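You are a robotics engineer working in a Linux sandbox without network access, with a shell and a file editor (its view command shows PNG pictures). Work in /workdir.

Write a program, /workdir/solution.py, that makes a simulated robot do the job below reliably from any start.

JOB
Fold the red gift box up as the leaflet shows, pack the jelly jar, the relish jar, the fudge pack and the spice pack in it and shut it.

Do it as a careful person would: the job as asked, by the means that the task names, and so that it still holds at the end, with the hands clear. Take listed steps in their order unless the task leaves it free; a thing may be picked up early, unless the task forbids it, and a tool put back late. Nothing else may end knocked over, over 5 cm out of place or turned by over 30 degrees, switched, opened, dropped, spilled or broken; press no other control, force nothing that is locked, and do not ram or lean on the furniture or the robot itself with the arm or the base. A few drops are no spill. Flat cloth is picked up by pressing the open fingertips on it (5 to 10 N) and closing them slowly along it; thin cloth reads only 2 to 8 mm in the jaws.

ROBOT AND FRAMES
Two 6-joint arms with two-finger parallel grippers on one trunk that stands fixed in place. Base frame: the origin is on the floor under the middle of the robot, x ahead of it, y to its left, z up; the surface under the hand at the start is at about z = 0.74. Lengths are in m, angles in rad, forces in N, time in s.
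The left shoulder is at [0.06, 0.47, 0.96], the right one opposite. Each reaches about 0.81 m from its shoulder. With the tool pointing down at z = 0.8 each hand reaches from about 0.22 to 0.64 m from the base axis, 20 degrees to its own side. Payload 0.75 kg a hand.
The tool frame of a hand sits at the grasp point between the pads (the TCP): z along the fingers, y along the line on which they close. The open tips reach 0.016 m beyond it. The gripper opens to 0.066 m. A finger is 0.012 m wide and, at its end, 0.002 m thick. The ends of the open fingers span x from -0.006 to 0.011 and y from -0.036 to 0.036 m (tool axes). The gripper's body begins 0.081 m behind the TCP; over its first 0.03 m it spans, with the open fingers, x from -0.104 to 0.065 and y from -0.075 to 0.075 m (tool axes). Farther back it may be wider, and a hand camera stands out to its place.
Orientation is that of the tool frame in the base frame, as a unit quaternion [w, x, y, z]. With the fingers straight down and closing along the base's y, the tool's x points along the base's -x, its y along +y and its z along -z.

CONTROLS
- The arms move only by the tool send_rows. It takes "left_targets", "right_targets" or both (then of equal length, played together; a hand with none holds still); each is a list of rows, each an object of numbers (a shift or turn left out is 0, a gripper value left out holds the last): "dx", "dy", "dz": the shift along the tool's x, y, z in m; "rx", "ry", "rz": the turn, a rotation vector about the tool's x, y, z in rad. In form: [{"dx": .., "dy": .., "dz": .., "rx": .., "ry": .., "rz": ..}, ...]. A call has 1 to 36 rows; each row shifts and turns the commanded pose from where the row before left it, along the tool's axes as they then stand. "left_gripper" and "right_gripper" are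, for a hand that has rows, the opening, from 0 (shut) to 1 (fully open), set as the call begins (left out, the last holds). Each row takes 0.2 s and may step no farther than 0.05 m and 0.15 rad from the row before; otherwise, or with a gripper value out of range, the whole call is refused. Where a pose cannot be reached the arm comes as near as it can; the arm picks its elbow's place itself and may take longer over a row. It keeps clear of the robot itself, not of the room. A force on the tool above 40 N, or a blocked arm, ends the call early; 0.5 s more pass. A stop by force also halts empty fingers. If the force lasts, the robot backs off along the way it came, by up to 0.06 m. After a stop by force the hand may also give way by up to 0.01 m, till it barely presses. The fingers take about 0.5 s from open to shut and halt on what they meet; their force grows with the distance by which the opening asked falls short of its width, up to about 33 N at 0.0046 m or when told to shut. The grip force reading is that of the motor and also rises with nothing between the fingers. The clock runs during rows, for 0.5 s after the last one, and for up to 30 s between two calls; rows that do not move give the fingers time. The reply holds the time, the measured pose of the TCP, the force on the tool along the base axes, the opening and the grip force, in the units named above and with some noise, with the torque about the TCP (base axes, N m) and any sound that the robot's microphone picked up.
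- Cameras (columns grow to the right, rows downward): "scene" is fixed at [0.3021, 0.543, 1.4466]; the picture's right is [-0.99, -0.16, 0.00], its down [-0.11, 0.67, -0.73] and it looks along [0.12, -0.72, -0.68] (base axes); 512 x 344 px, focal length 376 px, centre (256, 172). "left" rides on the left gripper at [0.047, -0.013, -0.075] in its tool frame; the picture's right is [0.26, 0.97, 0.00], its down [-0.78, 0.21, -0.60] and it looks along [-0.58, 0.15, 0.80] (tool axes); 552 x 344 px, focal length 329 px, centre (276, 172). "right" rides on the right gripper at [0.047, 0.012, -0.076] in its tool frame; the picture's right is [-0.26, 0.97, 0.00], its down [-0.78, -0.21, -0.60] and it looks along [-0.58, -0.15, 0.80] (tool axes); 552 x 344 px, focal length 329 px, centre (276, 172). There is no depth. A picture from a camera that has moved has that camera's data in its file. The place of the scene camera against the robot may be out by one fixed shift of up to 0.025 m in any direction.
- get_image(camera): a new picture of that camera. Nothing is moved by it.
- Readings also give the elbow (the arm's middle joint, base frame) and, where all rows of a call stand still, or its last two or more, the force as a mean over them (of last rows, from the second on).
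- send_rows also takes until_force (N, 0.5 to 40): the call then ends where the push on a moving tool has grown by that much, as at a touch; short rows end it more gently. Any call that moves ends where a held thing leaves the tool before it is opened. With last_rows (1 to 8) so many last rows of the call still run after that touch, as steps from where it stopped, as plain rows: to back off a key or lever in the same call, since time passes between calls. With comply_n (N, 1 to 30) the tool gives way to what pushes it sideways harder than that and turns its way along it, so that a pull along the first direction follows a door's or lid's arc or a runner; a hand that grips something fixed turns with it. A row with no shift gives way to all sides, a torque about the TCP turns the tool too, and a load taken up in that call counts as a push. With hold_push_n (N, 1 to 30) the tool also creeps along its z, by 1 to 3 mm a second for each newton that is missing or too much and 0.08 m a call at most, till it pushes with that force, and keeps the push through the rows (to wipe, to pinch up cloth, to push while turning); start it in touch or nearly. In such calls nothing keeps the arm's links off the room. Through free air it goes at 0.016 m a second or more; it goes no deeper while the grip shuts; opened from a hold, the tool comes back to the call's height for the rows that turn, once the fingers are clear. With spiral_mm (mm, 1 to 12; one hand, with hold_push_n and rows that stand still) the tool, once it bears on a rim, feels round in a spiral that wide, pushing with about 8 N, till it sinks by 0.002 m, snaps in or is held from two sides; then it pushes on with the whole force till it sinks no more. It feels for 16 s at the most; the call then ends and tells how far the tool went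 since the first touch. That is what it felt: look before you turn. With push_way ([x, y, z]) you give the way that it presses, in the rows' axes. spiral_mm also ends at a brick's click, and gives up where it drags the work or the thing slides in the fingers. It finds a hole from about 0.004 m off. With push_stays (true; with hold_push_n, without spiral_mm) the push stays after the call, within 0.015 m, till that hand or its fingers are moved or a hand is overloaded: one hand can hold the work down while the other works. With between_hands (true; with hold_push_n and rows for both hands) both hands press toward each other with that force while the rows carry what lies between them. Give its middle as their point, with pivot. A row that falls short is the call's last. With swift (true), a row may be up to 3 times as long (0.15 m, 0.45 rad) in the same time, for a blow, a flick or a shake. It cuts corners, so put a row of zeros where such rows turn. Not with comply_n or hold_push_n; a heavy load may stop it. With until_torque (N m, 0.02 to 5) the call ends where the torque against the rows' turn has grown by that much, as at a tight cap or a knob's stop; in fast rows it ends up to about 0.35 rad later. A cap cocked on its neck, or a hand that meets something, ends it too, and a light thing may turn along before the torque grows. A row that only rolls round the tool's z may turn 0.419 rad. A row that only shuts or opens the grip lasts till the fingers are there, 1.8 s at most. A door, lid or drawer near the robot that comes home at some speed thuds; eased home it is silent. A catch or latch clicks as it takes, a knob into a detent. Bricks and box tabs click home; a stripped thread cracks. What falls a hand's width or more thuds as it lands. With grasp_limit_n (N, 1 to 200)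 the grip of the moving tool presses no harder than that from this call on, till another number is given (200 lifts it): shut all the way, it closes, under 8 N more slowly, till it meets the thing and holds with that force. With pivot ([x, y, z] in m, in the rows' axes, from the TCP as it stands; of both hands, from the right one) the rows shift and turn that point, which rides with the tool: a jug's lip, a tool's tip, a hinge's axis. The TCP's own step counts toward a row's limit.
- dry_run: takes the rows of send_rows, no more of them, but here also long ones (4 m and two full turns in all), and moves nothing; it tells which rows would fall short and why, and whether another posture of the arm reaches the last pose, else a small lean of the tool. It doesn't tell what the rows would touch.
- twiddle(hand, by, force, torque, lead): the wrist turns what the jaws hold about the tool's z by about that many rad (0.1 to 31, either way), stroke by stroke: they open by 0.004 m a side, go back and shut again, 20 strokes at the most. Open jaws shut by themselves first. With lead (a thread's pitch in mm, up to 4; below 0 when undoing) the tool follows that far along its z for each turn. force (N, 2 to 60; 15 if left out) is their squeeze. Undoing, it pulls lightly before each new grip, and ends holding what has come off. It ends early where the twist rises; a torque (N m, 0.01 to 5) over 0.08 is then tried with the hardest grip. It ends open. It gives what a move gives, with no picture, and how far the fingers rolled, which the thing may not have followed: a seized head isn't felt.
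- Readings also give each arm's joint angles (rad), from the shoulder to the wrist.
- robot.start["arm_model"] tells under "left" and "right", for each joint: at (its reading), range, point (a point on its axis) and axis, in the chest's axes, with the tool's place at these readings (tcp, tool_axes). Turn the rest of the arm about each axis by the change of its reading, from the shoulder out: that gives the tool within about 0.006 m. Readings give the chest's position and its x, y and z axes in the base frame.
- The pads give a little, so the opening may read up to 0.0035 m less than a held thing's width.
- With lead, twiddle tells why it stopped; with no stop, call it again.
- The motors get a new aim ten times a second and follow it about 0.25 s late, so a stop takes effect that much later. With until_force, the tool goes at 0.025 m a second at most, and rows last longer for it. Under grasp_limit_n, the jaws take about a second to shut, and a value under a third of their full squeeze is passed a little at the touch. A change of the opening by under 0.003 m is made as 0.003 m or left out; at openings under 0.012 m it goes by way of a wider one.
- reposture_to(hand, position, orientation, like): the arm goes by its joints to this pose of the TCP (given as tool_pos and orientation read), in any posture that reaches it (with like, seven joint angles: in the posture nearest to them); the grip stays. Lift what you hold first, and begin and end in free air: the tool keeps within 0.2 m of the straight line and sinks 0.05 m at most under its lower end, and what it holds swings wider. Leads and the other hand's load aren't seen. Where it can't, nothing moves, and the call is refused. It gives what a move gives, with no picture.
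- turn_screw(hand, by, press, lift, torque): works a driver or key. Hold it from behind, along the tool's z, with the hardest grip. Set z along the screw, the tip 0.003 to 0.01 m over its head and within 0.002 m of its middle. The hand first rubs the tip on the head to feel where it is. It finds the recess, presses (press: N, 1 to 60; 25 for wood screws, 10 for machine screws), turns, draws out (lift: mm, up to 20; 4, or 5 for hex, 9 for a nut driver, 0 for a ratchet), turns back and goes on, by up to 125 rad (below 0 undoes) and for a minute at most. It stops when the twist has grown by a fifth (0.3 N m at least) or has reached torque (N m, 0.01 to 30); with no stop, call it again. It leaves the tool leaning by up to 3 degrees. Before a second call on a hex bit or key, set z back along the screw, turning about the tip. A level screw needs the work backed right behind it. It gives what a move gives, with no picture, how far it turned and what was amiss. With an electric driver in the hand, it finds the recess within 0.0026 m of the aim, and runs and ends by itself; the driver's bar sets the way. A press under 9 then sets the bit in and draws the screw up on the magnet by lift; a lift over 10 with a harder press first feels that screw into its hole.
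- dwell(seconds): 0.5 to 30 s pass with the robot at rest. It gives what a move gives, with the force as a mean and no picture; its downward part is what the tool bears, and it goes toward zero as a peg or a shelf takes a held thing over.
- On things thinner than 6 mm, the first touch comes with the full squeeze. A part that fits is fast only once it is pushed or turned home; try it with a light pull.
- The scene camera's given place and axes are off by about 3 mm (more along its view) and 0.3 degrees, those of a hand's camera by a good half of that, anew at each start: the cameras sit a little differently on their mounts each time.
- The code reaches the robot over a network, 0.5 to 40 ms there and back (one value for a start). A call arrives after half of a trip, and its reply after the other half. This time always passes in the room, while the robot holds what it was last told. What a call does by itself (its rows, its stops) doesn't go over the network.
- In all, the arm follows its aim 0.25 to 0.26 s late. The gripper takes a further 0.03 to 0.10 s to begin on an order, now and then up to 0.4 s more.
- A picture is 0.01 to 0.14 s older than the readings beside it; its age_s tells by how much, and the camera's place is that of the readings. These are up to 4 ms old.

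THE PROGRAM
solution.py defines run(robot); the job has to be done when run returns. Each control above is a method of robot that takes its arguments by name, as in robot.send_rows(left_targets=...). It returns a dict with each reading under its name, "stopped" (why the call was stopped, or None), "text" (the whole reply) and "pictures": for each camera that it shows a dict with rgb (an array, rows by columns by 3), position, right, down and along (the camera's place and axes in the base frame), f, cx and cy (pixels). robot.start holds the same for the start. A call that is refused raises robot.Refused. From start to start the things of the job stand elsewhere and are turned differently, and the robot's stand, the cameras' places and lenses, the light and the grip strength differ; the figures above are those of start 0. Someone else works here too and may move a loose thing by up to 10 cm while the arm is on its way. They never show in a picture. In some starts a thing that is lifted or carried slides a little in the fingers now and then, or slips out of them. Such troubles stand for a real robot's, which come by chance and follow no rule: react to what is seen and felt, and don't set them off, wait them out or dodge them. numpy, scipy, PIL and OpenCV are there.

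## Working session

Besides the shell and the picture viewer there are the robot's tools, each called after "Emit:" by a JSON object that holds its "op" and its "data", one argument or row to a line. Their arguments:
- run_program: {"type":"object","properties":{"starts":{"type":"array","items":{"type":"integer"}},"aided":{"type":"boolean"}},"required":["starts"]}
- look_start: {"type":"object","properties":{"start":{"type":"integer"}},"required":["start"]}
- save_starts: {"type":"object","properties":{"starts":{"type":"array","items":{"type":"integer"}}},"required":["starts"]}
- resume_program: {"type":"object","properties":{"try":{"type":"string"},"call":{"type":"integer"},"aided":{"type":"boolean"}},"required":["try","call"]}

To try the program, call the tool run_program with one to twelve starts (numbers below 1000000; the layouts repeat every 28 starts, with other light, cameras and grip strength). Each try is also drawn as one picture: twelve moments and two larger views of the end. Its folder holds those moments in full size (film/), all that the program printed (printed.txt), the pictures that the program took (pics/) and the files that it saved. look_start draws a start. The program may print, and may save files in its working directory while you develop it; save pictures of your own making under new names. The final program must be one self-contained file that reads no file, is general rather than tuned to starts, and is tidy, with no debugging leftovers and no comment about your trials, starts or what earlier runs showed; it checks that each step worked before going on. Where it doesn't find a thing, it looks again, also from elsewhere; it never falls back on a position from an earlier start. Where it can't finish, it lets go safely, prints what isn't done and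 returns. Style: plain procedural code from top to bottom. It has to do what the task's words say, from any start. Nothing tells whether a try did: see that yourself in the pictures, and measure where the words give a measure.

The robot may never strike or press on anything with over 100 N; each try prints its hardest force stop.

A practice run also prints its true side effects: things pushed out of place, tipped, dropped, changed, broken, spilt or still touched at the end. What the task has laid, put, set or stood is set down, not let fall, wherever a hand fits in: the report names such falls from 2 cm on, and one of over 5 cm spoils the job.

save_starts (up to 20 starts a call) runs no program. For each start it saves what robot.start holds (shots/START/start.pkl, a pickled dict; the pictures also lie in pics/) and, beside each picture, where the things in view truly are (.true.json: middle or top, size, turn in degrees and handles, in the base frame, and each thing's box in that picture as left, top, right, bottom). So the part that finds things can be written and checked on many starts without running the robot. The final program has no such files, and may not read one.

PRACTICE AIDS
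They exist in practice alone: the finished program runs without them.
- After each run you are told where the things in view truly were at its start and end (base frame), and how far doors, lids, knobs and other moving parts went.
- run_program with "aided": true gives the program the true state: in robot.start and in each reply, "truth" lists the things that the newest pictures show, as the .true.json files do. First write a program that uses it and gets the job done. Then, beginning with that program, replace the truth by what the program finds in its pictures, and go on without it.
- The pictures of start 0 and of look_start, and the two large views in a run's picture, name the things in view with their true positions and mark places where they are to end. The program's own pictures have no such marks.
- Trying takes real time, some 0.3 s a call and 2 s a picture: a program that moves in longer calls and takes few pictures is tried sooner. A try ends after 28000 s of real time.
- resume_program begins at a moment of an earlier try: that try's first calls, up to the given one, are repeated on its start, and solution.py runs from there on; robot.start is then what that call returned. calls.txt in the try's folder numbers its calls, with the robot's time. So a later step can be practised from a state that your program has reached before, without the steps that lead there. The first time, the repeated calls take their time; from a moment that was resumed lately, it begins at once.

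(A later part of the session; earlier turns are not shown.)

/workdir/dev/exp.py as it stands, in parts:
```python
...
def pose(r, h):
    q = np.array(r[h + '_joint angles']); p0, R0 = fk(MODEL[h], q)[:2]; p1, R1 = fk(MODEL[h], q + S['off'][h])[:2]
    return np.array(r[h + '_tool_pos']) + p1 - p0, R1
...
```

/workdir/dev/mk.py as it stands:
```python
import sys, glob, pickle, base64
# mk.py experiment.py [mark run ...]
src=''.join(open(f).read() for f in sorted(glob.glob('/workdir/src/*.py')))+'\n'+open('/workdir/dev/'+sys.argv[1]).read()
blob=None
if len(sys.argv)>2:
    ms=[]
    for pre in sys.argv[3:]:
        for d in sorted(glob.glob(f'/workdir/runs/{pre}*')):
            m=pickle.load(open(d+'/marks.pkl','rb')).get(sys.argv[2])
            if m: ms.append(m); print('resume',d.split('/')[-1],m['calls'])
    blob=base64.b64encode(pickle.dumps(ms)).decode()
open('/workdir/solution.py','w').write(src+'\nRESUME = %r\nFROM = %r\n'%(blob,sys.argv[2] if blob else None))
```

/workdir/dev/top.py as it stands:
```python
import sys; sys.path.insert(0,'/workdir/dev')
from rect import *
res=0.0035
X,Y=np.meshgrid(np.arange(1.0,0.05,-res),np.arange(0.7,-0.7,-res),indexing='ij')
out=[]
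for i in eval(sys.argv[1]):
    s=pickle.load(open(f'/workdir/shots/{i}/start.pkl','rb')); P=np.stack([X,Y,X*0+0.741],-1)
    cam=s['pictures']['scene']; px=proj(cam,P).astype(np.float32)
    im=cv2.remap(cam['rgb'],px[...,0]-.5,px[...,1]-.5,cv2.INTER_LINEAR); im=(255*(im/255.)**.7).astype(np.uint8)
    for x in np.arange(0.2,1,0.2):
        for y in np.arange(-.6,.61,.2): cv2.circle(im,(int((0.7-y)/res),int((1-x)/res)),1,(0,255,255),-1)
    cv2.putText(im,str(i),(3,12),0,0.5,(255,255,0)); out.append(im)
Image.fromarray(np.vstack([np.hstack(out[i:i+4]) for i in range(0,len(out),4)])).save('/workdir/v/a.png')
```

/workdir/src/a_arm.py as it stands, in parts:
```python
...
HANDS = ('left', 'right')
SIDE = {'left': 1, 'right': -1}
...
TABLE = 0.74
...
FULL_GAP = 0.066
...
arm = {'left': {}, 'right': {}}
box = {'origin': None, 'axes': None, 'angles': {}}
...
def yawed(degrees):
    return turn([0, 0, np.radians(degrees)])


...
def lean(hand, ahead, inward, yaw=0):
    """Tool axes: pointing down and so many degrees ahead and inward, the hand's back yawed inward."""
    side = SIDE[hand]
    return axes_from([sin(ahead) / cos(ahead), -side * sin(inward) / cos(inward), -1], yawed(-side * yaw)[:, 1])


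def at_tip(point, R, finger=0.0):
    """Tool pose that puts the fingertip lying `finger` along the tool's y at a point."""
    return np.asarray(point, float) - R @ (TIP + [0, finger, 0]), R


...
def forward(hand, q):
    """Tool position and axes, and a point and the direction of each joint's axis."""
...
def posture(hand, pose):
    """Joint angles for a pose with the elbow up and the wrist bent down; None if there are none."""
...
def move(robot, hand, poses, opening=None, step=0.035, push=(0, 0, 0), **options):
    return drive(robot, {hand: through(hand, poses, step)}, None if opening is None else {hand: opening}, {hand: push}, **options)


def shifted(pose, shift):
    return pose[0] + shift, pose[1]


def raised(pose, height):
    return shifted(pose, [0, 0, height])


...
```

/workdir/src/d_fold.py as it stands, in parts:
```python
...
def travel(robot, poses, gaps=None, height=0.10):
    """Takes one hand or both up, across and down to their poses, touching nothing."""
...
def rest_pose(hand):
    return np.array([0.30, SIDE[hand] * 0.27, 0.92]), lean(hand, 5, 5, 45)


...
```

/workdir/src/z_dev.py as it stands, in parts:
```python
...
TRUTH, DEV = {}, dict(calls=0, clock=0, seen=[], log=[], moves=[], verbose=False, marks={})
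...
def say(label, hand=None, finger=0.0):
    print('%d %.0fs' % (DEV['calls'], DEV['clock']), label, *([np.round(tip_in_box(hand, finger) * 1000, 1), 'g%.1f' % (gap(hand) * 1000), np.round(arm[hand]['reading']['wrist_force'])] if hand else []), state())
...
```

```bash
cd /workdir; cat src/b_see.py
```

```text
# ---------------------------------------------------------------- the box's shape

CARD = 0.003


def mirrored(points, along, across):
    return [(along * u, across * v) for u, v in points]


def both_sides(half):
    return half + mirrored(half, 1, -1)[::-1]


def blank_panels():
    """name: (parent, a point of the hinge, the way the flat panel runs from it, outline), in mm on the flat blank."""
    panels = {
        'floor': (None, (0, 0), (1, 0), both_sides([(-64, 98.3), (64, 98.3)])),
        'front': ('floor', (-64, 0), (-1, 0), both_sides([(-120, 3), (-123, 8), (-129, 10), (-129, 95), (-64, 95)])),
        'back': ('floor', (64, 0), (1, 0), both_sides([(64, 95), (129, 95)])),
        'lid': ('back', (129, 0), (1, 0), both_sides([(129, 87), (253.6, 87)])),
        'tuck': ('lid', (253.6, 0), (1, 0), both_sides([(253.6, 82.5), (298, 82.5), (306, 80), (312, 74), (314.5, 65)])),
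    }
    ear = [(67, 95), (67, 151), (71, 154.5), (110, 154.5), (125, 129), (127.5, 95)]
    wing = [(132, 87), (135, 100), (143, 113), (155, 125), (185, 142), (227.5, 142), (246.5, 87)]
    for hand, side in SIDE.items():
        for name, parent, hinge, along, points in (
                (' front ear', 'front', 95, -1, ear),
                (' back ear', 'back', 95, 1, ear),
                (' outer', 'floor', 98.3, 1, [(-65, 98.3), (-65, 163.2), (65, 163.2), (65, 98.3)]),
                (' top', hand + ' outer', 163.2, 1, [(-61, 163.2), (-61, 170), (61, 170), (61, 163.2)]),
                (' inner', hand + ' top', 170, 1, [(-61, 170), (-58.5, 233.5), (58.5, 233.5), (61, 170)]),
                (' wing', 'lid', 87, 1, wing)):
            panels[hand + name] = (parent, (0, side * hinge), (0, side), mirrored(points, along, side))
    return panels


def edge_samples(outline):
    """Points every 4 mm round both faces of a panel, each followed by the edge's direction."""
    samples = []
    for a, b in zip(outline, np.roll(outline, -1, 0)):
        count = max(1, int(np.linalg.norm(b - a) / 0.004))
        samples += [[*(a + (b - a) * (k + 0.5) / count), z, *unit(b - a), 0] for k in range(count) for z in (0, CARD)]
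    return np.array(samples)


PANELS = blank_panels()
OUTLINES = {name: np.array(panel[3]) / 1000 for name, panel in PANELS.items()}
EDGES = {name: edge_samples(outline) for name, outline in OUTLINES.items()}


def placements(origin, axes, angles):
    """For each panel: the turn and shift that take it from the flat blank to its place, and its hinge's point and axis."""
    placed = {'floor': (axes, origin, None, None)}
    for name, (parent, hinge, way, _) in PANELS.items():
        if parent:
            R, shift = placed[parent][:2]
            point, axis = np.array([hinge[0] / 1000, hinge[1] / 1000, CARD / 2]), np.array([way[1], -way[0], 0.0])
            fold = turn(axis * np.radians(angles.get(name, 0.0)))
            placed[name] = (R @ fold, shift + R @ (point - fold @ point), R @ point + shift, R @ axis)
    return placed


def face(name, placed, z=CARD / 2):
    return np.c_[OUTLINES[name], np.full(len(OUTLINES[name]), z)] @ placed[name][0].T + placed[name][1]


# ---------------------------------------------------------------- pictures

FINGER = np.array([[-1, 0, 16], [8.6, 0, 16], [-1, 1, 16], [8.6, 1, 16], [-17, 18, -24], [18, 18, -24], [-27, 6, -50], [23, 6, -44],
                   [-27, 26, -50], [23, 25, -44], [-30, 7, -60], [28, 7, -56], [-30, 27, -60], [28, 27, -56]]) / 1000


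def project(view, points):
    local = (points - view['place']) @ view['axes']
    return local[..., :2] / np.maximum(local[..., 2:], 1e-3) * view['f'] + view['centre']


def sample(image, pixels):
    flat = pixels.astype(np.float32).reshape(len(pixels), -1, 2)
    return cv2.remap(image, flat[..., 0], flat[..., 1], cv2.INTER_LINEAR).reshape(pixels.shape[:-1] + image.shape[2:])


def disc(size):
    return cv2.getStructuringElement(cv2.MORPH_ELLIPSE, (size, size))


def take_view(robot, camera):
    """A picture with its camera's place, how red each pixel is, and where the robot hides the view."""
    picture = robot.get_image(camera=camera)['pictures'][camera]
    rgb = cv2.GaussianBlur(picture['rgb'].astype(np.float32), (0, 0), 0.8)
    axes = Rotation.from_matrix(np.column_stack([picture['right'], picture['down'], picture['along']])).as_matrix()
    view = dict(camera=camera, rgb=rgb, place=np.array(picture['position']), axes=axes, f=picture['f'],
                centre=np.array([picture['cx'], picture['cy']]) - 0.5,
                red=(rgb[..., 0] - 2 * rgb[..., 1] + rgb[..., 2]) / (rgb.sum(2) + 30))
    hidden = cv2.dilate(cv2.morphologyEx(np.uint8(rgb[..., 0] < 45), cv2.MORPH_OPEN, disc(7)), disc(7))
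    if camera in HANDS:
        p, R = read_pose(camera)
        fingers = np.zeros_like(hidden)
        for side in (1, -1):
            pixels = project(view, ((FINGER + [0, gap(camera) / 2, 0]) * [1, side, 1]) @ R.T + p)
            cv2.fillConvexPoly(fingers, cv2.convexHull(np.int32(pixels)), 1)
        hidden |= cv2.dilate(fingers, disc(25))
        q = np.array(arm[camera]['reading']['joint angles'])
        p, R = forward(camera, q)[:2]
        view.update(q=q, on_tool=(R.T @ (view['place'] - p), R.T @ axes))
        place_camera(view)
    view['hidden'] = hidden.astype(np.float32)
    return view


def place_camera(view):
    """Sets a hand camera's true place; gives how it shifts and turns with the joint offsets and the mount."""
    state = arm[view['camera']]
    p, R, points, axes = forward(view['camera'], view['q'] + state['offsets'])
    view['place'] = p + R @ (view['on_tool'][0] + state['mount'][:3])
    view['axes'] = R @ turn(state['mount'][3:]) @ view['on_tool'][1]
    return np.hstack([np.hstack([np.cross(axes, view['place'] - points), axes]).T, np.kron(np.eye(2), R)])


def paint(mask, view, polygon, value=1):
    local, kept = (polygon - view['place']) @ view['axes'], []
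    for a, b in zip(local, np.roll(local, -1, 0)):
        if a[2] > 0.01:
            kept.append(a)
        if (a[2] > 0.01) != (b[2] > 0.01):
            kept.append(a + (b - a) * (0.01 - a[2]) / (b[2] - a[2]))
    if len(kept) > 2:
        kept = np.array(kept)
        cv2.fillPoly(mask, [np.int32(np.round(8 * (kept[:, :2] / kept[:, 2:] * view['f'] + view['centre'])))], value, shift=3)


def rim(view, placed):
    """The points of the box's edges that bound it in a view: place, pixel, outward normal and panel."""
    mask = np.zeros(view['red'].shape, np.uint8)
    for name in PANELS:
        for z in (0, CARD):
            paint(mask, view, face(name, placed, z))
    mask = cv2.morphologyEx(mask, cv2.MORPH_CLOSE, np.ones((3, 3))).astype(np.float32)
    points = np.vstack([EDGES[name][:, :3] @ placed[name][0].T + placed[name][1] for name in PANELS])
    ways = np.vstack([EDGES[name][:, 3:] @ placed[name][0].T for name in PANELS])
    panels = np.repeat(list(PANELS), [len(EDGES[name]) for name in PANELS])
    pixels = project(view, points)
    along = project(view, points + 1e-3 * ways) - pixels
    normals = along[:, ::-1] * [1, -1] / (np.linalg.norm(along, axis=1, keepdims=True) + 1e-9)
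    step = sample(mask, pixels + 1.5 * normals) - sample(mask, pixels - 1.5 * normals)
    normals[step > 0] *= -1
    keep = (np.abs(step) > 0.6) & (sample(mask, pixels + 4 * normals) < 0.3) & ((points - view['place']) @ view['axes'][:, 2] > 0.03)
    keep &= ((pixels > 3) & (pixels < np.array(mask.shape[::-1]) - 4)).all(1) & (sample(view['hidden'], pixels) < 0.1)
    return points[keep], pixels[keep], normals[keep], panels[keep]


def seek_edges(view, pixels, normals, reach):
    """How far along each normal the red ends, and whether it does within reach."""
    steps = np.arange(-reach - 3, reach + 3.1)
    probes = pixels[:, None] + steps[None, :, None] * normals[:, None]
    red, unseen = sample(view['red'], probes), sample(1 - view['hidden'], probes) < 0.9
    fall = (red[:, :-4] + red[:, 1:-3] - red[:, 3:-1] - red[:, 4:]) / 2
    fall[unseen[:, :-4] | unseen[:, 4:]] = 0
    steps = steps[2:-2]
    best = np.argmax((fall * (1 - 0.5 * (steps / reach) ** 2))[:, 1:-1], 1) + 1
    before, peak, after = (fall[np.arange(len(pixels)), best + k] for k in (-1, 0, 1))
    fraction = np.clip(0.5 * (before - after) / np.minimum(before - 2 * peak + after, -1e-6), -1, 1)
    return steps[best] + fraction, (peak > 0.08) & (before > 0) & (after > 0)


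def pixel_gradient(view, points, normals):
    """How each pixel moves along its normal as its point moves."""
    local = (points - view['place']) @ view['axes']
    gradient = np.c_[normals, -(normals * local[:, :2]).sum(1) / local[:, 2]] * view['f'] / local[:, 2:]
    return gradient @ view['axes'].T


def robust_step(J, errors, reach, state, spread):
    """Gauss-Newton step with outliers weighted down; the state is held to zero with the given spread."""
    prior, step = np.diag(1 / np.square(spread)), np.zeros(len(state))
    for round_ in range(6):
        scale = max(reach / 6, 1) * (2 if round_ < 2 else 1)
        weights = 1 / (1 + ((errors - J @ step) / scale) ** 2) ** 2 / max(reach / 5, 1) ** 2 / 16
        step = np.linalg.solve(J.T @ (weights[:, None] * J) + prior, J.T @ (weights * errors) - prior @ state)
    return step


def rough_blank(views):
    """Place and yaw of the flat blank, from the red that the views show on the table."""
    cell = 0.005
    x, y = np.meshgrid(np.arange(-0.25, 0.85, cell), np.arange(-0.7, 0.7, cell), indexing='ij')
    table, votes = np.stack([x, y, np.full_like(x, TABLE)], -1), np.zeros(x.shape, np.float32)
    for view in views:
        red = view['red'] > 0.22
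        wood = ~red & (view['rgb'][..., 0] > 1.3 * view['rgb'][..., 2])
        vote = (np.float32(red) - wood) * (1 - view['hidden'])
        votes += sample(vote, project(view, table)) * ((table - view['place']) @ view['axes'][:, 2] > 0.02)
    best = (-np.inf,)
    for yaw in range(-48, 49, 2):
        pattern = np.zeros((141, 141), np.float32)
        for outline in OUTLINES.values():
            cv2.fillPoly(pattern, [np.int32(np.round((outline @ yawed(yaw)[:2, :2].T / cell + 70)[:, ::-1]))], 1)
        scores = cv2.matchTemplate(votes, pattern, cv2.TM_CCORR)
        i, j = np.unravel_index(scores.argmax(), scores.shape)
        if scores[i, j] > best[0]:
            best = (scores[i, j], table[i + 70, j + 70], yawed(yaw))
    return best[1:]


def fit_arms(views, reaches):
    """Fits the flat blank's place, both arms' joint offsets and the cameras' mounts to the views.
    Gives, for each view, the share of the blank's rim that lies where it should."""
    spread = np.array([0.05, 0.05, 0.2] + 2 * ([0.012, 0.008, 0.012, 0.04, 0.04, 0.04] + [0.0012] * 3 + [0.003] * 3))
    columns = {'left': slice(3, 15), 'right': slice(15, 27)}
    for reach in reaches:
        placed, rows, errors, shares = placements(box['origin'], box['axes'], {}), [], [], []
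        for view in views:
            motion = place_camera(view)
            points, pixels, normals, _ = rim(view, placed)
            if len(points) < 10:
                continue
            error, found = seek_edges(view, pixels, normals, reach)
            gradient, J = pixel_gradient(view, points, normals), np.zeros((len(points), 27))
            J[:, :3] = np.c_[gradient[:, :2], np.cross(points - box['origin'], gradient)[:, 2]]
            J[:, columns[view['camera']]] = -np.c_[gradient, np.cross(points - view['place'], gradient)] @ motion
            rows.append(J[found])
            errors.append(error[found])
            shares.append(np.mean(found & (np.abs(error) < 2)))
        if not rows:
            return [0]
        state = np.concatenate([np.zeros(3)] + [np.r_[arm[hand]['offsets'][JOINTS], arm[hand]['mount']] for hand in HANDS])
        step = robust_step(np.vstack(rows), np.concatenate(errors), reach, state, spread)
        box.update(origin=box['origin'] + [*step[:2], 0], axes=turn([0, 0, step[2]]) @ box['axes'])
        for hand in HANDS:
            arm[hand]['offsets'][JOINTS] += step[columns[hand]][:6]
            arm[hand]['mount'] += step[columns[hand]][6:]
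    return shares


SURVEY = [(0.33, 0.19, 1.00, -20, 0, 10), (0.27, 0.26, 0.96, -25, 30, 10), (0.41, 0.20, 0.91, 10, 35, -10),
          (0.36, 0.12, 0.88, 30, 15, 10), (0.47, 0.13, 0.90, 15, 0, 135), (0.29, 0.22, 0.94, 25, -10, 130)]


def survey(robot):
    """Finds the blank and, with it as a target, where the hands truly are. Gives the views."""
    views = []
    for x, w, z, *angles in SURVEY:
        poses = {hand: (np.array([x, SIDE[hand] * w, z]), lean(hand, *angles)) for hand in HANDS}
        drive(robot, {hand: swing(hand, poses[hand]) + [poses[hand]] for hand in HANDS}, dict.fromkeys(HANDS, FULL_GAP))
        views += [take_view(robot, hand) for hand in HANDS]
    box['origin'], box['axes'] = rough_blank(views[:4])
    fit_arms(views[:4], (40, 40, 25, 12))
    shares = fit_arms(views, (40, 25, 12, 8, 5, 4, 3))
    for hand in HANDS:
        anchor(hand)
        arm[hand]['goal'] = true_pose(hand)
    return views, shares
```

```bash
cd /workdir; cat dev/mock.py; cat /tmp/t.py; cat /tmp/top.py; cat dev/mont.py; cat /tmp/m2.py; ls runs | tail -5; ls shots/3 shots/3/pics
```

```text
"""Offline dry run of solution.py: checks reach, joint steps and clearances (hands, table, platform, box at box['angles'])."""
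import sys, json, pickle, numpy as np
G={}; exec(open('/workdir/solution.py').read(),G); globals().update({k:v for k,v in G.items() if not k.startswith('__')})
frame=axes_from
exec(open('/workdir/dev/geo.py').read())
def parts(h,pose=None,g=None,q=None):
    out=hand_parts(h,*(pose or arm[h]['goal']),gap(h) if g is None else g)
    pts=forward(h,arm[h]['q'] if q is None else q)[2]; out['fore']=cyl(pts[2],pts[4],0.035); out['upper']=cyl(pts[1],pts[2],0.045); return out
def panels(angles=None):
    pl=placements(box['origin'],box['axes'],box['angles'] if angles is None else angles)
    return {n:np.vstack([face(n,pl,0),face(n,pl,CARD)]) for n in PANELS}
def show(scenes,eyes=((-.25,-.45,.45),(0.0,0,.75),(.05,.6,.25))):
    rows=[np.hstack([draw(s,box['origin']+e,box['origin']+[0.03,0,.06],size=(480,340),f=620) for e in eyes]) for s in scenes]
    Image.fromarray(np.vstack(rows)).save('/workdir/v/a.png')
def scene(angles=None): return [(panels(angles),(220,60,50)),(parts('left'),(90,130,200)),(parts('right'),(90,180,110)),({'p':PLAT},(150,150,150))]
M=dict(time=0,last=None,scenes=[])
def warn(*a):
    key=str([x for x in a if isinstance(x,str)])
    if key!=M['last']: print('   ?',*a)
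    M['last']=key; M['n']=M.get('n',0)+1
    if M['n']>60: sys.exit()
def fake_drive(robot,paths,gaps=None,pushes=None,**o):
    n=max(len(p) for p in paths.values()); M['time']+=0.2*n+0.5
    for h in gaps or {}: arm[h]['reading']['finger_gap']=gaps[h]
    worst={}
    for i in range(n):
        for h,ps in paths.items():
            pose=ps[min(i,len(ps)-1)]; q,miss=inverse(h,pose,arm[h]['q'])
            if miss>0.001: warn('unreachable',h,pose[0],round(miss,4),q)
            if np.abs(q-arm[h]['q']).max()>0.4: warn('jump',h,q,arm[h]['q'])
            if abs(q[5])<0.25: worst[(h,'q5','')]=min(worst.get((h,'q5',''),(99,)),(round(abs(q[5])*100),i))
            low,high=np.array(arm[h]['model']['range']).T; mg=np.minimum(q-low,high-q); mg[2]=9
            if mg.min()<0.15: worst[(h,'lim%d'%mg.argmin(),'')]=min(worst.get((h,'lim%d'%mg.argmin(),''),(99,)),(round(mg.min()*100),i))
            arm[h].update(q=q,goal=pose); arm[h]['reading'].update({'joint angles':q,'tool_pos':forward(h,q)[0],'wrist_force':[0,0,20]})
        P={h:parts(h) for h in HANDS}; found=[('hands',)+c for c in clear(P['left'],P['right'],0.015)]
        for h in paths:
            found+=[(h,)+c for c in clear(P[h],{'plat':PLAT},0.012)]
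            found+=[(h,k,'table',round((v[:,2].min()-TABLE)*1000)) for k,v in P[h].items() if k[:2] not in('f+','f-') and v[:,2].min()<TABLE+0.008]
            found+=[(h,)+c for c in clear({k:v for k,v in P[h].items() if k[:2] not in('f+','f-')},panels(M['angles'](i/max(n-1,1)) if M.get('angles') else None),0.008)]
        for f in found: worst[f[:3]]=min(worst.get(f[:3],(99,)),(f[3],i))
    M['angles']=None
    if worst: print('   ? %d rows'%n,'; '.join('%s %s/%s %d@%d'%(*k,*v) for k,v in worst.items()))
    return True
class Fake:
    def __init__(s): s.start=pickle.load(open('/workdir/shots/0/start.pkl','rb'))
    def dwell(s,seconds): M['time']+=seconds; return {}
    def get_image(s,camera): return {}
robot=Fake(); set_up(robot); G['drive']=drive=fake_drive; G['cheat']=lambda:None; G['anchor']=lambda h:None; G['moving']=lambda f:M.update(angles=f); G['say']=lambda l,*a:print('%.0fs'%M['time'],l); G['mark']=G['say']
box.update(origin=np.array([0.28,0,TABLE]),axes=np.eye(3))
def near(P,Q,below=0.03):
    c=clear(P,Q,below); return min([(x[2],x[0],x[1]) for x in c]+[(round(below*1000),'','')])
def judge(h,pose,g,angles,skip=(),more=(),q=None):
    """(clearance mm, what, q5, joint margin, q) of a static pose; fingers may touch the panels in skip"""
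    q=posture(h,pose) if q is None else inverse(h,pose,q)[0]
    if q is None or inverse(h,pose,q)[1]>0.001: return None
    P=parts(h,pose,g,q); B=panels(angles); body={k:v for k,v in P.items() if k[:2] not in('f+','f-')}; F={k:v for k,v in P.items() if k not in body}
    c=[near(body,B),near(F,{k:v for k,v in B.items() if k not in skip}),near(P,{'plat':PLAT}),min((round((v[:,2].min()-TABLE)*1000),k,'table') for k,v in body.items())]+[near(P,m) for m in more]
    low,high=np.array(arm[h]['model']['range']).T
    return min(c),round(q[5],2),round(np.minimum(q-low,high-q)[JOINTS].min(),2),q
exec(open('/workdir/dev/mock.py').read())
FOOT=[]; fd=fake_drive
def rec(robot,paths,gaps=None,pushes=None,**o):
    for h,ps in paths.items():
        for pose in ps:
            for k,v in hand_parts(h,*pose,(gaps or {}).get(h,gap(h))).items():
                pts=np.array([a+(b-a)*t for a in v for b in v[::2] for t in (0,.25,.5,.75)]); FOOT.append(pts[pts[:,2]<TABLE+0.052])
    return fd(robot,paths,gaps,pushes,**o)
G['drive']=rec
box.update(origin=np.array([0.30,0,TABLE]),angles={})
for h in HANDS: arm[h]['goal']=rest_pose(h); arm[h]['q']=posture(h,arm[h]['goal'])
G['experiment'](robot,'parked')
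P=np.vstack(FOOT); im=np.full((700,1000,3),255,np.uint8)
for zmax,col in ((0.052,(255,200,120)),(0.03,(200,60,60))):
    Q=P[P[:,2]<TABLE+zmax]
    for x,y in np.unique(np.int32(np.c_[500-Q[:,1]*1000,750-Q[:,0]*1000])//3*3,axis=0): cv2.circle(im,(int(x),int(y)),2,col,-1)
for k in range(0,1000,100): cv2.line(im,(k,0),(k,700),(0,0,0)); cv2.putText(im,str(500-k),(k+2,12),0,.4,(0,0,0))
for k in range(50,700,100): cv2.line(im,(0,k),(1000,k),(0,0,0)); cv2.putText(im,str(750-k),(2,k-2),0,.4,(0,0,0))
Image.fromarray(im).save('/workdir/v/a.png')
import pickle,sys,numpy as np,cv2
from PIL import Image
ims=[]
for st in eval(sys.argv[1]):
    p=pickle.load(open(f'/workdir/shots/{st}/start.pkl','rb'))['pictures']['scene']
    X,Y=np.meshgrid(np.arange(1.0,0.1,-0.003),np.arange(0.6,-0.55,-0.003),indexing='ij')
    d=np.stack([X,Y,X*0+.74],-1)-p['position']; z=d@p['along']
    im=cv2.remap(p['rgb'],np.float32(d@p['right']/z*p['f']+p['cx']),np.float32(d@p['down']/z*p['f']+p['cy']),cv2.INTER_LINEAR)
    im=np.uint8(255*(im/255.)**.7)
    for x in (0.4,0.6,0.8):
        for y in (-.4,-.2,0,.2,.4): cv2.drawMarker(im,(int((.6-y)/.003),int((1-x)/.003)),(0,255,255),cv2.MARKER_CROSS,6)
    cv2.putText(im,str(st),(3,14),0,.5,(255,255,0)); ims.append(im)
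Image.fromarray(np.vstack([np.hstack(ims[i:i+4]) for i in range(0,len(ims),4)])).save('/workdir/v/a.png')
import sys, glob, pickle, numpy as np
from PIL import Image, ImageDraw
# usage: mont.py run [cols] [scale] [from] [to]
d=sorted(glob.glob(f'/workdir/runs/{sys.argv[1]}*'))[-1]
cols=int(sys.argv[2]) if len(sys.argv)>2 else 3
sc=float(sys.argv[3]) if len(sys.argv)>3 else 1
fs=[f for f in sorted(glob.glob(d+'/pics/*.png')) if not f.split('/')[-1].startswith('000')]
if len(sys.argv)>4: fs=eval('fs['+sys.argv[4]+']') if ':' in sys.argv[4] else [fs[int(i)] for i in sys.argv[4].split(',')]
W,H=int(552*sc),int(344*sc)
out=Image.new('RGB',(W*cols,H*((len(fs)+cols-1)//cols)))
for i,f in enumerate(fs):
    im=Image.open(f).convert('RGB')
    if 'scene' not in f: im=im.rotate(180)
    im=Image.fromarray((255*(np.array(im)/255.)**0.7).astype(np.uint8))
    im=im.resize((int(im.width*sc),H),Image.LANCZOS); ImageDraw.Draw(im).text((3,3),f.split('/')[-1],fill=(255,255,0))
    out.paste(im,(W*(i%cols),H*(i//cols)))
out.save('/workdir/v/a.png'); print(d,len(fs))
import sys,pickle,glob,numpy as np
np.set_printoptions(precision=1,suppress=True,linewidth=220)
G={}; exec(''.join(open(f).read() for f in sorted(glob.glob('/workdir/src/[ab]*.py'))),G); globals().update({k:v for k,v in G.items() if not k.startswith('__')})
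class Fake:
    def __init__(s): s.start=pickle.load(open('/workdir/shots/%d/start.pkl'%(int(sys.argv[1].split('start')[1])%28),'rb'))
set_up(Fake())
d=glob.glob('/workdir/runs/'+sys.argv[1])[0]; h=sys.argv[2]
for m in pickle.load(open(d+'/moves.pkl','rb')):
    if not int(sys.argv[3])<=m['n']<=int(sys.argv[4]): continue
    r=m['r']; take_readings(r); arm[h]['offsets']=m['off'][h]; p,R=true_pose(h); g=m['goal'][h]
    q=np.array(r[h+'_joint angles']); qc=inverse(h,m['cmd'][h],q)[0]
    print(m['n'],'tip',(p+R@TIP)*1000,'err',(p+R@TIP-g[0]-g[1]@TIP)*1000,'qc-q',((qc-q)*1000)[JOINTS].round(),'F',np.array(r[h+'_wrist_force']).round())
026_start3
027_start3
028_start3
029_start3
030_start3
shots/3:
pics
start.pkl

shots/3/pics:
000_left.json
000_left.png
000_left.true.json
000_right.json
000_right.png
000_right.true.json
000_scene.json
000_scene.png
000_scene.true.json
```

```bash
cd /workdir; python3 - <<'E'
import json,glob,pickle,numpy as np
for s in range(28):
    T={}
    for f in glob.glob(f'shots/{s}/pics/*.true.json'):
        t=json.load(open(f))
        if isinstance(t,dict): t=t['things']
        for x in t: T[x['name']]=x
    if s==0:
        for k,v in T.items(): print(k,v)
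    def g(n):
        x=T.get(n)
        if not x: return '      ?          '
        c=x.get('centre') or x.get('top')
        return '%.2f %5.2f y%4.0f'%(c[0],c[1],x.get('yaw',0))
    print(s, '|'.join(g(n) for n in ['red gift box','jelly jar','fudge pack','relish jar','spice pack']))
E
```

```text
red gift box {'name': 'red gift box', 'centre': [0.337, -0.051, 0.741], 'size': [0.196, 0.128, 0.003], 'yaw': -105.0, 'tilt': 0, 'foot_top_z': [0.74, 0.743], 'box': [97, 0, 247, 64]}
jelly jar {'name': 'jelly jar', 'centre': [0.534, 0.168, 0.76], 'size': [0.043, 0.043, 0.04], 'yaw': 33.0, 'tilt': 0, 'foot_top_z': [0.74, 0.78], 'box': [294, 158, 330, 202]}
red gift box inside {'name': 'red gift box inside', 'top': [0.341, -0.052, 0.743], 'size': [0.152, 0.101], 'yaw': -105.0}
relish jar {'name': 'relish jar', 'centre': [0.53, -0.334, 0.76], 'size': [0.043, 0.043, 0.04], 'yaw': 94.0, 'tilt': 0, 'foot_top_z': [0.74, 0.78]}
fudge pack {'name': 'fudge pack', 'centre': [0.661, 0.149, 0.75], 'size': [0.06, 0.036, 0.02], 'yaw': -149.0, 'tilt': 0, 'foot_top_z': [0.74, 0.76], 'box': [255, 218, 289, 258]}
spice pack {'name': 'spice pack', 'centre': [0.619, -0.318, 0.75], 'size': [0.055, 0.036, 0.02], 'yaw': 56.0, 'tilt': 0, 'foot_top_z': [0.74, 0.76]}
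red gift box left outer wall {'name': 'red gift box left outer wall', 'centre': [0.37, 0.076, 0.741], 'moves': 'turns', 'axis': [0.97, -0.25, 0.0], 'pivot': [0.362, 0.044, 0.741], 'now': 0.0, 'shut_open': [90.0, 0.0], 'box': [218, 0, 325, 94]}
red gift box left wall top {'name': 'red gift box left wall top', 'centre': [0.379, 0.11, 0.741], 'moves': 'turns', 'axis': [0.97, -0.25, 0.0], 'pivot': [0.378, 0.107, 0.741], 'now': 0.0, 'shut_open': [90.0, 0.0], 'box': [273, 0, 333, 93]}
red gift box left front ear {'name': 'red gift box left front ear', 'centre': [0.276, 0.093, 0.741], 'handles': [[0.286, 0.114, 0.741]], 'moves': 'turns', 'axis': [0.97, -0.25, 0.0], 'pivot': [0.267, 0.066, 0.741], 'now': -0.0, 'shut_open': [90.0, 0.0]}
red gift box left inner wall {'name': 'red gift box left inner wall', 'centre': [0.388, 0.145, 0.741], 'handles': [[0.394, 0.168, 0.741]], 'moves': 'turns', 'axis': [0.97, -0.25, 0.0], 'pivot': [0.38, 0.114, 0.741], 'now': 0.0, 'shut_open': [90.0, 0.0], 'box': [278, 0, 391, 116]}
red gift box right back ear {'name': 'red gift box right back ear', 'centre': [0.397, -0.195, 0.741], 'handles': [[0.388, -0.216, 0.741]], 'moves': 'turns', 'axis': [-0.97, 0.25, 0.0], 'pivot': [0.407, -0.167, 0.741], 'now': 0.0, 'shut_open': [90.0, 0.0], 'box': [0, 0, 12, 24]}
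red gift box right wall top {'name': 'red gift box right wall top', 'centre': [0.294, -0.212, 0.741], 'moves': 'turns', 'axis': [-0.97, 0.25, 0.0], 'pivot': [0.295, -0.209, 0.741], 'now': 0.0, 'shut_open': [90.0, 0.0]}
red gift box right outer wall {'name': 'red gift box right outer wall', 'centre': [0.304, -0.178, 0.741], 'moves': 'turns', 'axis': [-0.97, 0.25, 0.0], 'pivot': [0.312, -0.146, 0.741], 'now': 0.0, 'shut_open': [90.0, 0.0]}
red gift box left back ear {'name': 'red gift box left back ear', 'centre': [0.46, 0.045, 0.741], 'handles': [[0.462, 0.068, 0.741]], 'moves': 'turns', 'axis': [0.97, -0.25, 0.0], 'pivot': [0.455, 0.016, 0.741], 'now': 0.0, 'shut_open': [90.0, 0.0], 'box': [193, 65, 261, 122]}
red gift box right inner wall {'name': 'red gift box right inner wall', 'centre': [0.285, -0.246, 0.741], 'handles': [[0.279, -0.27, 0.741]], 'moves': 'turns', 'axis': [-0.97, 0.25, 0.0], 'pivot': [0.294, -0.215, 0.741], 'now': 0.0, 'shut_open': [90.0, 0.0]}
red gift box front wall {'name': 'red gift box front wall', 'centre': [0.244, -0.026, 0.741], 'moves': 'turns', 'axis': [0.25, 0.97, 0.0], 'pivot': [0.275, -0.035, 0.741], 'now': 0.0, 'shut_open': [90.0, 0.0]}
0 0.34 -0.05 y-105|0.53  0.17 y  33|0.66  0.15 y-149|0.53 -0.33 y  94|0.62 -0.32 y  56
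1 0.31  0.01 y -66|0.64  0.19 y  97|0.39  0.32 y-166|0.42 -0.27 y-130|0.58 -0.09 y -80
2 0.34 -0.14 y-112|0.47  0.10 y  49|0.41  0.25 y -97|0.43 -0.34 y-154|0.67 -0.34 y 107
3 0.30 -0.04 y -96|0.42  0.24 y   3|0.57  0.19 y   5|0.46 -0.27 y  12|0.55 -0.25 y -39
4 0.25 -0.02 y-120|0.39  0.26 y 112|0.55  0.02 y -60|0.52 -0.30 y -80|0.58 -0.19 y -73
5 0.25 -0.05 y -88|0.42  0.18 y  75|0.49  0.31 y-153|0.37 -0.32 y   7|0.45 -0.26 y -39
6 0.26  0.03 y -84|0.41  0.22 y  19|0.58  0.22 y -32|0.39 -0.23 y-144|0.48 -0.18 y 113
7 0.28  0.07 y-111|0.49  0.24 y-173|0.50  0.31 y  53|0.52 -0.28 y  70|0.31 -0.25 y  51
8 0.31  0.05 y -93|0.41  0.37 y -17|0.49  0.26 y -37|0.42 -0.15 y  55|0.54 -0.16 y  83
9 0.28 -0.11 y -80|0.45  0.12 y -37|0.60  0.10 y 131|0.45 -0.35 y  70|0.56 -0.35 y 168
10 0.30  0.08 y-114|0.44  0.34 y  57|0.50  0.23 y  -2|0.64 -0.10 y-114|0.38 -0.21 y-153
11 0.33 -0.08 y-112|      ?          |0.64  0.13 y  13|0.51 -0.31 y 165|0.68 -0.35 y 160
12 0.33  0.07 y-103|0.48  0.25 y -33|0.50  0.34 y 127|0.47 -0.14 y  17|0.59 -0.14 y -69
13 0.27  0.05 y -96|0.53  0.21 y 178|0.49  0.30 y  91|0.55 -0.20 y 164|0.36 -0.27 y 132
14 0.36 -0.01 y-117|0.37  0.24 y 130|0.58  0.27 y  -2|0.63 -0.27 y -30|0.36 -0.26 y   3
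15 0.28 -0.06 y -83|0.53  0.24 y-112|0.59  0.14 y  97|0.43 -0.24 y-175|0.40 -0.33 y -67
16 0.32 -0.02 y -81|0.48  0.25 y -15|0.57  0.22 y 140|0.47 -0.23 y 135|0.56 -0.19 y   5
17 0.28 -0.03 y -80|0.55  0.22 y 127|0.40  0.18 y 154|0.48 -0.20 y   4|0.61 -0.25 y-178
18 0.30 -0.07 y -98|0.58  0.15 y -24|0.57  0.25 y -66|0.41 -0.35 y-102|0.57 -0.25 y  33
19 0.29  0.06 y -76|0.45  0.37 y -81|0.62  0.23 y  90|0.58 -0.14 y -24|0.58 -0.22 y 177
20 0.29  0.03 y-117|0.37  0.30 y 106|0.50  0.35 y  53|0.58 -0.22 y-102|0.40 -0.24 y   0
21 0.28  0.03 y-105|0.48  0.21 y  74|0.54  0.30 y 157|0.55 -0.20 y  84|0.64 -0.25 y  87
22 0.33 -0.05 y-116|0.30  0.18 y -68|0.54  0.18 y -61|0.38 -0.35 y  -2|0.49 -0.36 y-172
23 0.33  0.04 y-117|0.44  0.28 y   0|0.58  0.14 y 107|0.64 -0.19 y-137|0.56 -0.26 y -88
24 0.29  0.03 y -96|0.49  0.31 y   5|0.54  0.20 y 149|0.30 -0.24 y-107|0.66 -0.14 y -61
25 0.29 -0.05 y -72|0.43  0.18 y 146|0.54  0.19 y  53|0.60 -0.20 y-109|0.37 -0.34 y-150
26 0.29  0.01 y -94|0.46  0.30 y  85|0.53  0.21 y  11|0.59 -0.23 y 155|0.39 -0.27 y-146
27 0.25  0.01 y -93|0.47  0.19 y-152|0.35  0.28 y 121|0.53 -0.29 y -89|0.45 -0.28 y-101
```

```bash
cd /workdir; cat > src/e_items.py <<'E'

# ---------------------------------------------------------------- the jars and packs

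SIZES = {'jelly jar': (0.043, 0.043, 0.04), 'relish jar': (0.043, 0.043, 0.04),
         'fudge pack': (0.06, 0.036, 0.02), 'spice pack': (0.055, 0.036, 0.02)}
items = {}


def bearing(hand, point):
    """Direction in degrees and distance of a point from the hand's shoulder."""
    away = (point - forward(hand, arm[hand]['q'])[2][1])[:2]
    return np.degrees(np.arctan2(away[1], away[0])), np.linalg.norm(away)


def item_grip(name, place, heading, tilt):
    """The pose that holds a thing standing at a place, the tool leaning along a heading."""
    return at_tip(place + [0, 0, 0.014 if 'jar' in name else 0.005], yawed(heading) @ lean('left', tilt, 0))


def footprint(name, place, yaw):
    corners = np.array([[1, 1, 0], [1, -1, 0], [-1, -1, 0], [-1, 1, 0]]) * SIZES[name] / 2
    return corners @ yawed(yaw).T + place


def park(robot):
    find_items(robot)
    for hand in HANDS:
        side = SIDE[hand]
        names = sorted((name for name in items if items[name]['hand'] == hand), key=lambda name: -items[name]['place'][0])
        spots = [np.array([0.595, side * 0.20, TABLE]), np.array([0.60, side * 0.30, TABLE])]
        if abs(items[names[0]]['place'][1]) > abs(items[names[1]]['place'][1]):
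            spots.reverse()
        for name, spot in zip(names, spots):
            place, yaw = items[name]['place'], items[name]['yaw']
            heading = bearing(hand, place)[0]
            if 'pack' in name:
                heading += (yaw - heading + 90) % 180 - 90
            for tilt in (5, 10, 15, 20, 25, 30, 35):
                start, end = item_grip(name, place, heading, tilt), item_grip(name, spot, bearing(hand, spot)[0], tilt)
                if all(posture(hand, raised(pose, 0.08)) is not None and posture(hand, shifted(pose, 0.015 * pose[1][:, 2])) is not None for pose in (start, end)):
                    break
            travel(robot, {hand: raised(start, 0.045)}, {hand: FULL_GAP}, 0.10)
            move(robot, hand, [start], step=0.015)
            move(robot, hand, [start] * 5, 0, grasp_limit_n=15)
            say('  took ' + name, hand)
            move(robot, hand, [raised(start, 0.055), raised(end, 0.055), raised(end, 0.012)], step=0.025)
            move(robot, hand, [end], step=0.004)
            move(robot, hand, [end] * 3 + [raised(end, 0.06)], FULL_GAP, grasp_limit_n=200)
            items[name].update(place=spot, yaw=bearing(hand, spot)[0])
        travel(robot, {hand: rest_pose(hand)})
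E
cat >> src/z_dev.py <<'E'
def find_items(robot):
    for name in SIZES:
        t = TRUTH[name]; p = np.array([*t['centre'][:2], TABLE]) + DEV['bias'][0]
        items.setdefault(name, {'hand': 'left' if (box['axes'].T @ (p - box['origin']))[1] > 0 else 'right'}).update(place=p, yaw=t['yaw'])
E
python3 dev/mk.py e14.py; python3 /tmp/t.py
```

```text
5s     dragged
5s     dragged
18s   butt
22s   up
   ? 29 rows left lim6/ 7@25
30s   before
   ? 4 rows left lim6/ 11@1
   ? 3 rows left lim6/ 10@0
   ? 3 rows left lim6/ 10@0
33s   pinched
   ? 36 rows left block/table 7@23
57s   held
   ? 18 rows left block/table 7@13
62s   let go
62s back
   ? 5 rows left block/left wing 2@4; right block/right wing 2@4
73s     dragged
73s     dragged
   ? 5 rows left block/left wing 2@0; right block/right wing 2@0
74s work
   ? 5 rows hands rail/rail 14@2
96s   butt
   ? 6 rows hands rail/rail 14@0
98s   up
99s   lifted
103s   butt
106s   up
107s   lifted
137s   over
139s   let go
139s front
146s   holds
174s   over
176s   let go
198s   over
200s   let go
200s lears
214s   holds
238s   over
240s   let go
262s   over
264s   let go
264s rears
270s   butt
273s   up
275s   lifted
289s   up
292s   away
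292s router
   ? 7 rows left rail/left wing 2@6
   ? 3 rows left rail/left wing 2@0
306s   pinched
   ? 6 rows left rail/left wing 2@0
308s   holds
308s held
313s   over
315s   over
317s   over
   ? 2 rows right block/right wing 5@1
318s   down 202
   ? 2 rows right block/lid 6@1; right block/right wing 5@0
319s   down 225
   ? 2 rows right block/lid 6@0; right block/right wing 5@0
320s   down 248
   ? 3 rows right block/lid 6@0; right block/right wing 6@0
321s   pinched
321s right
```

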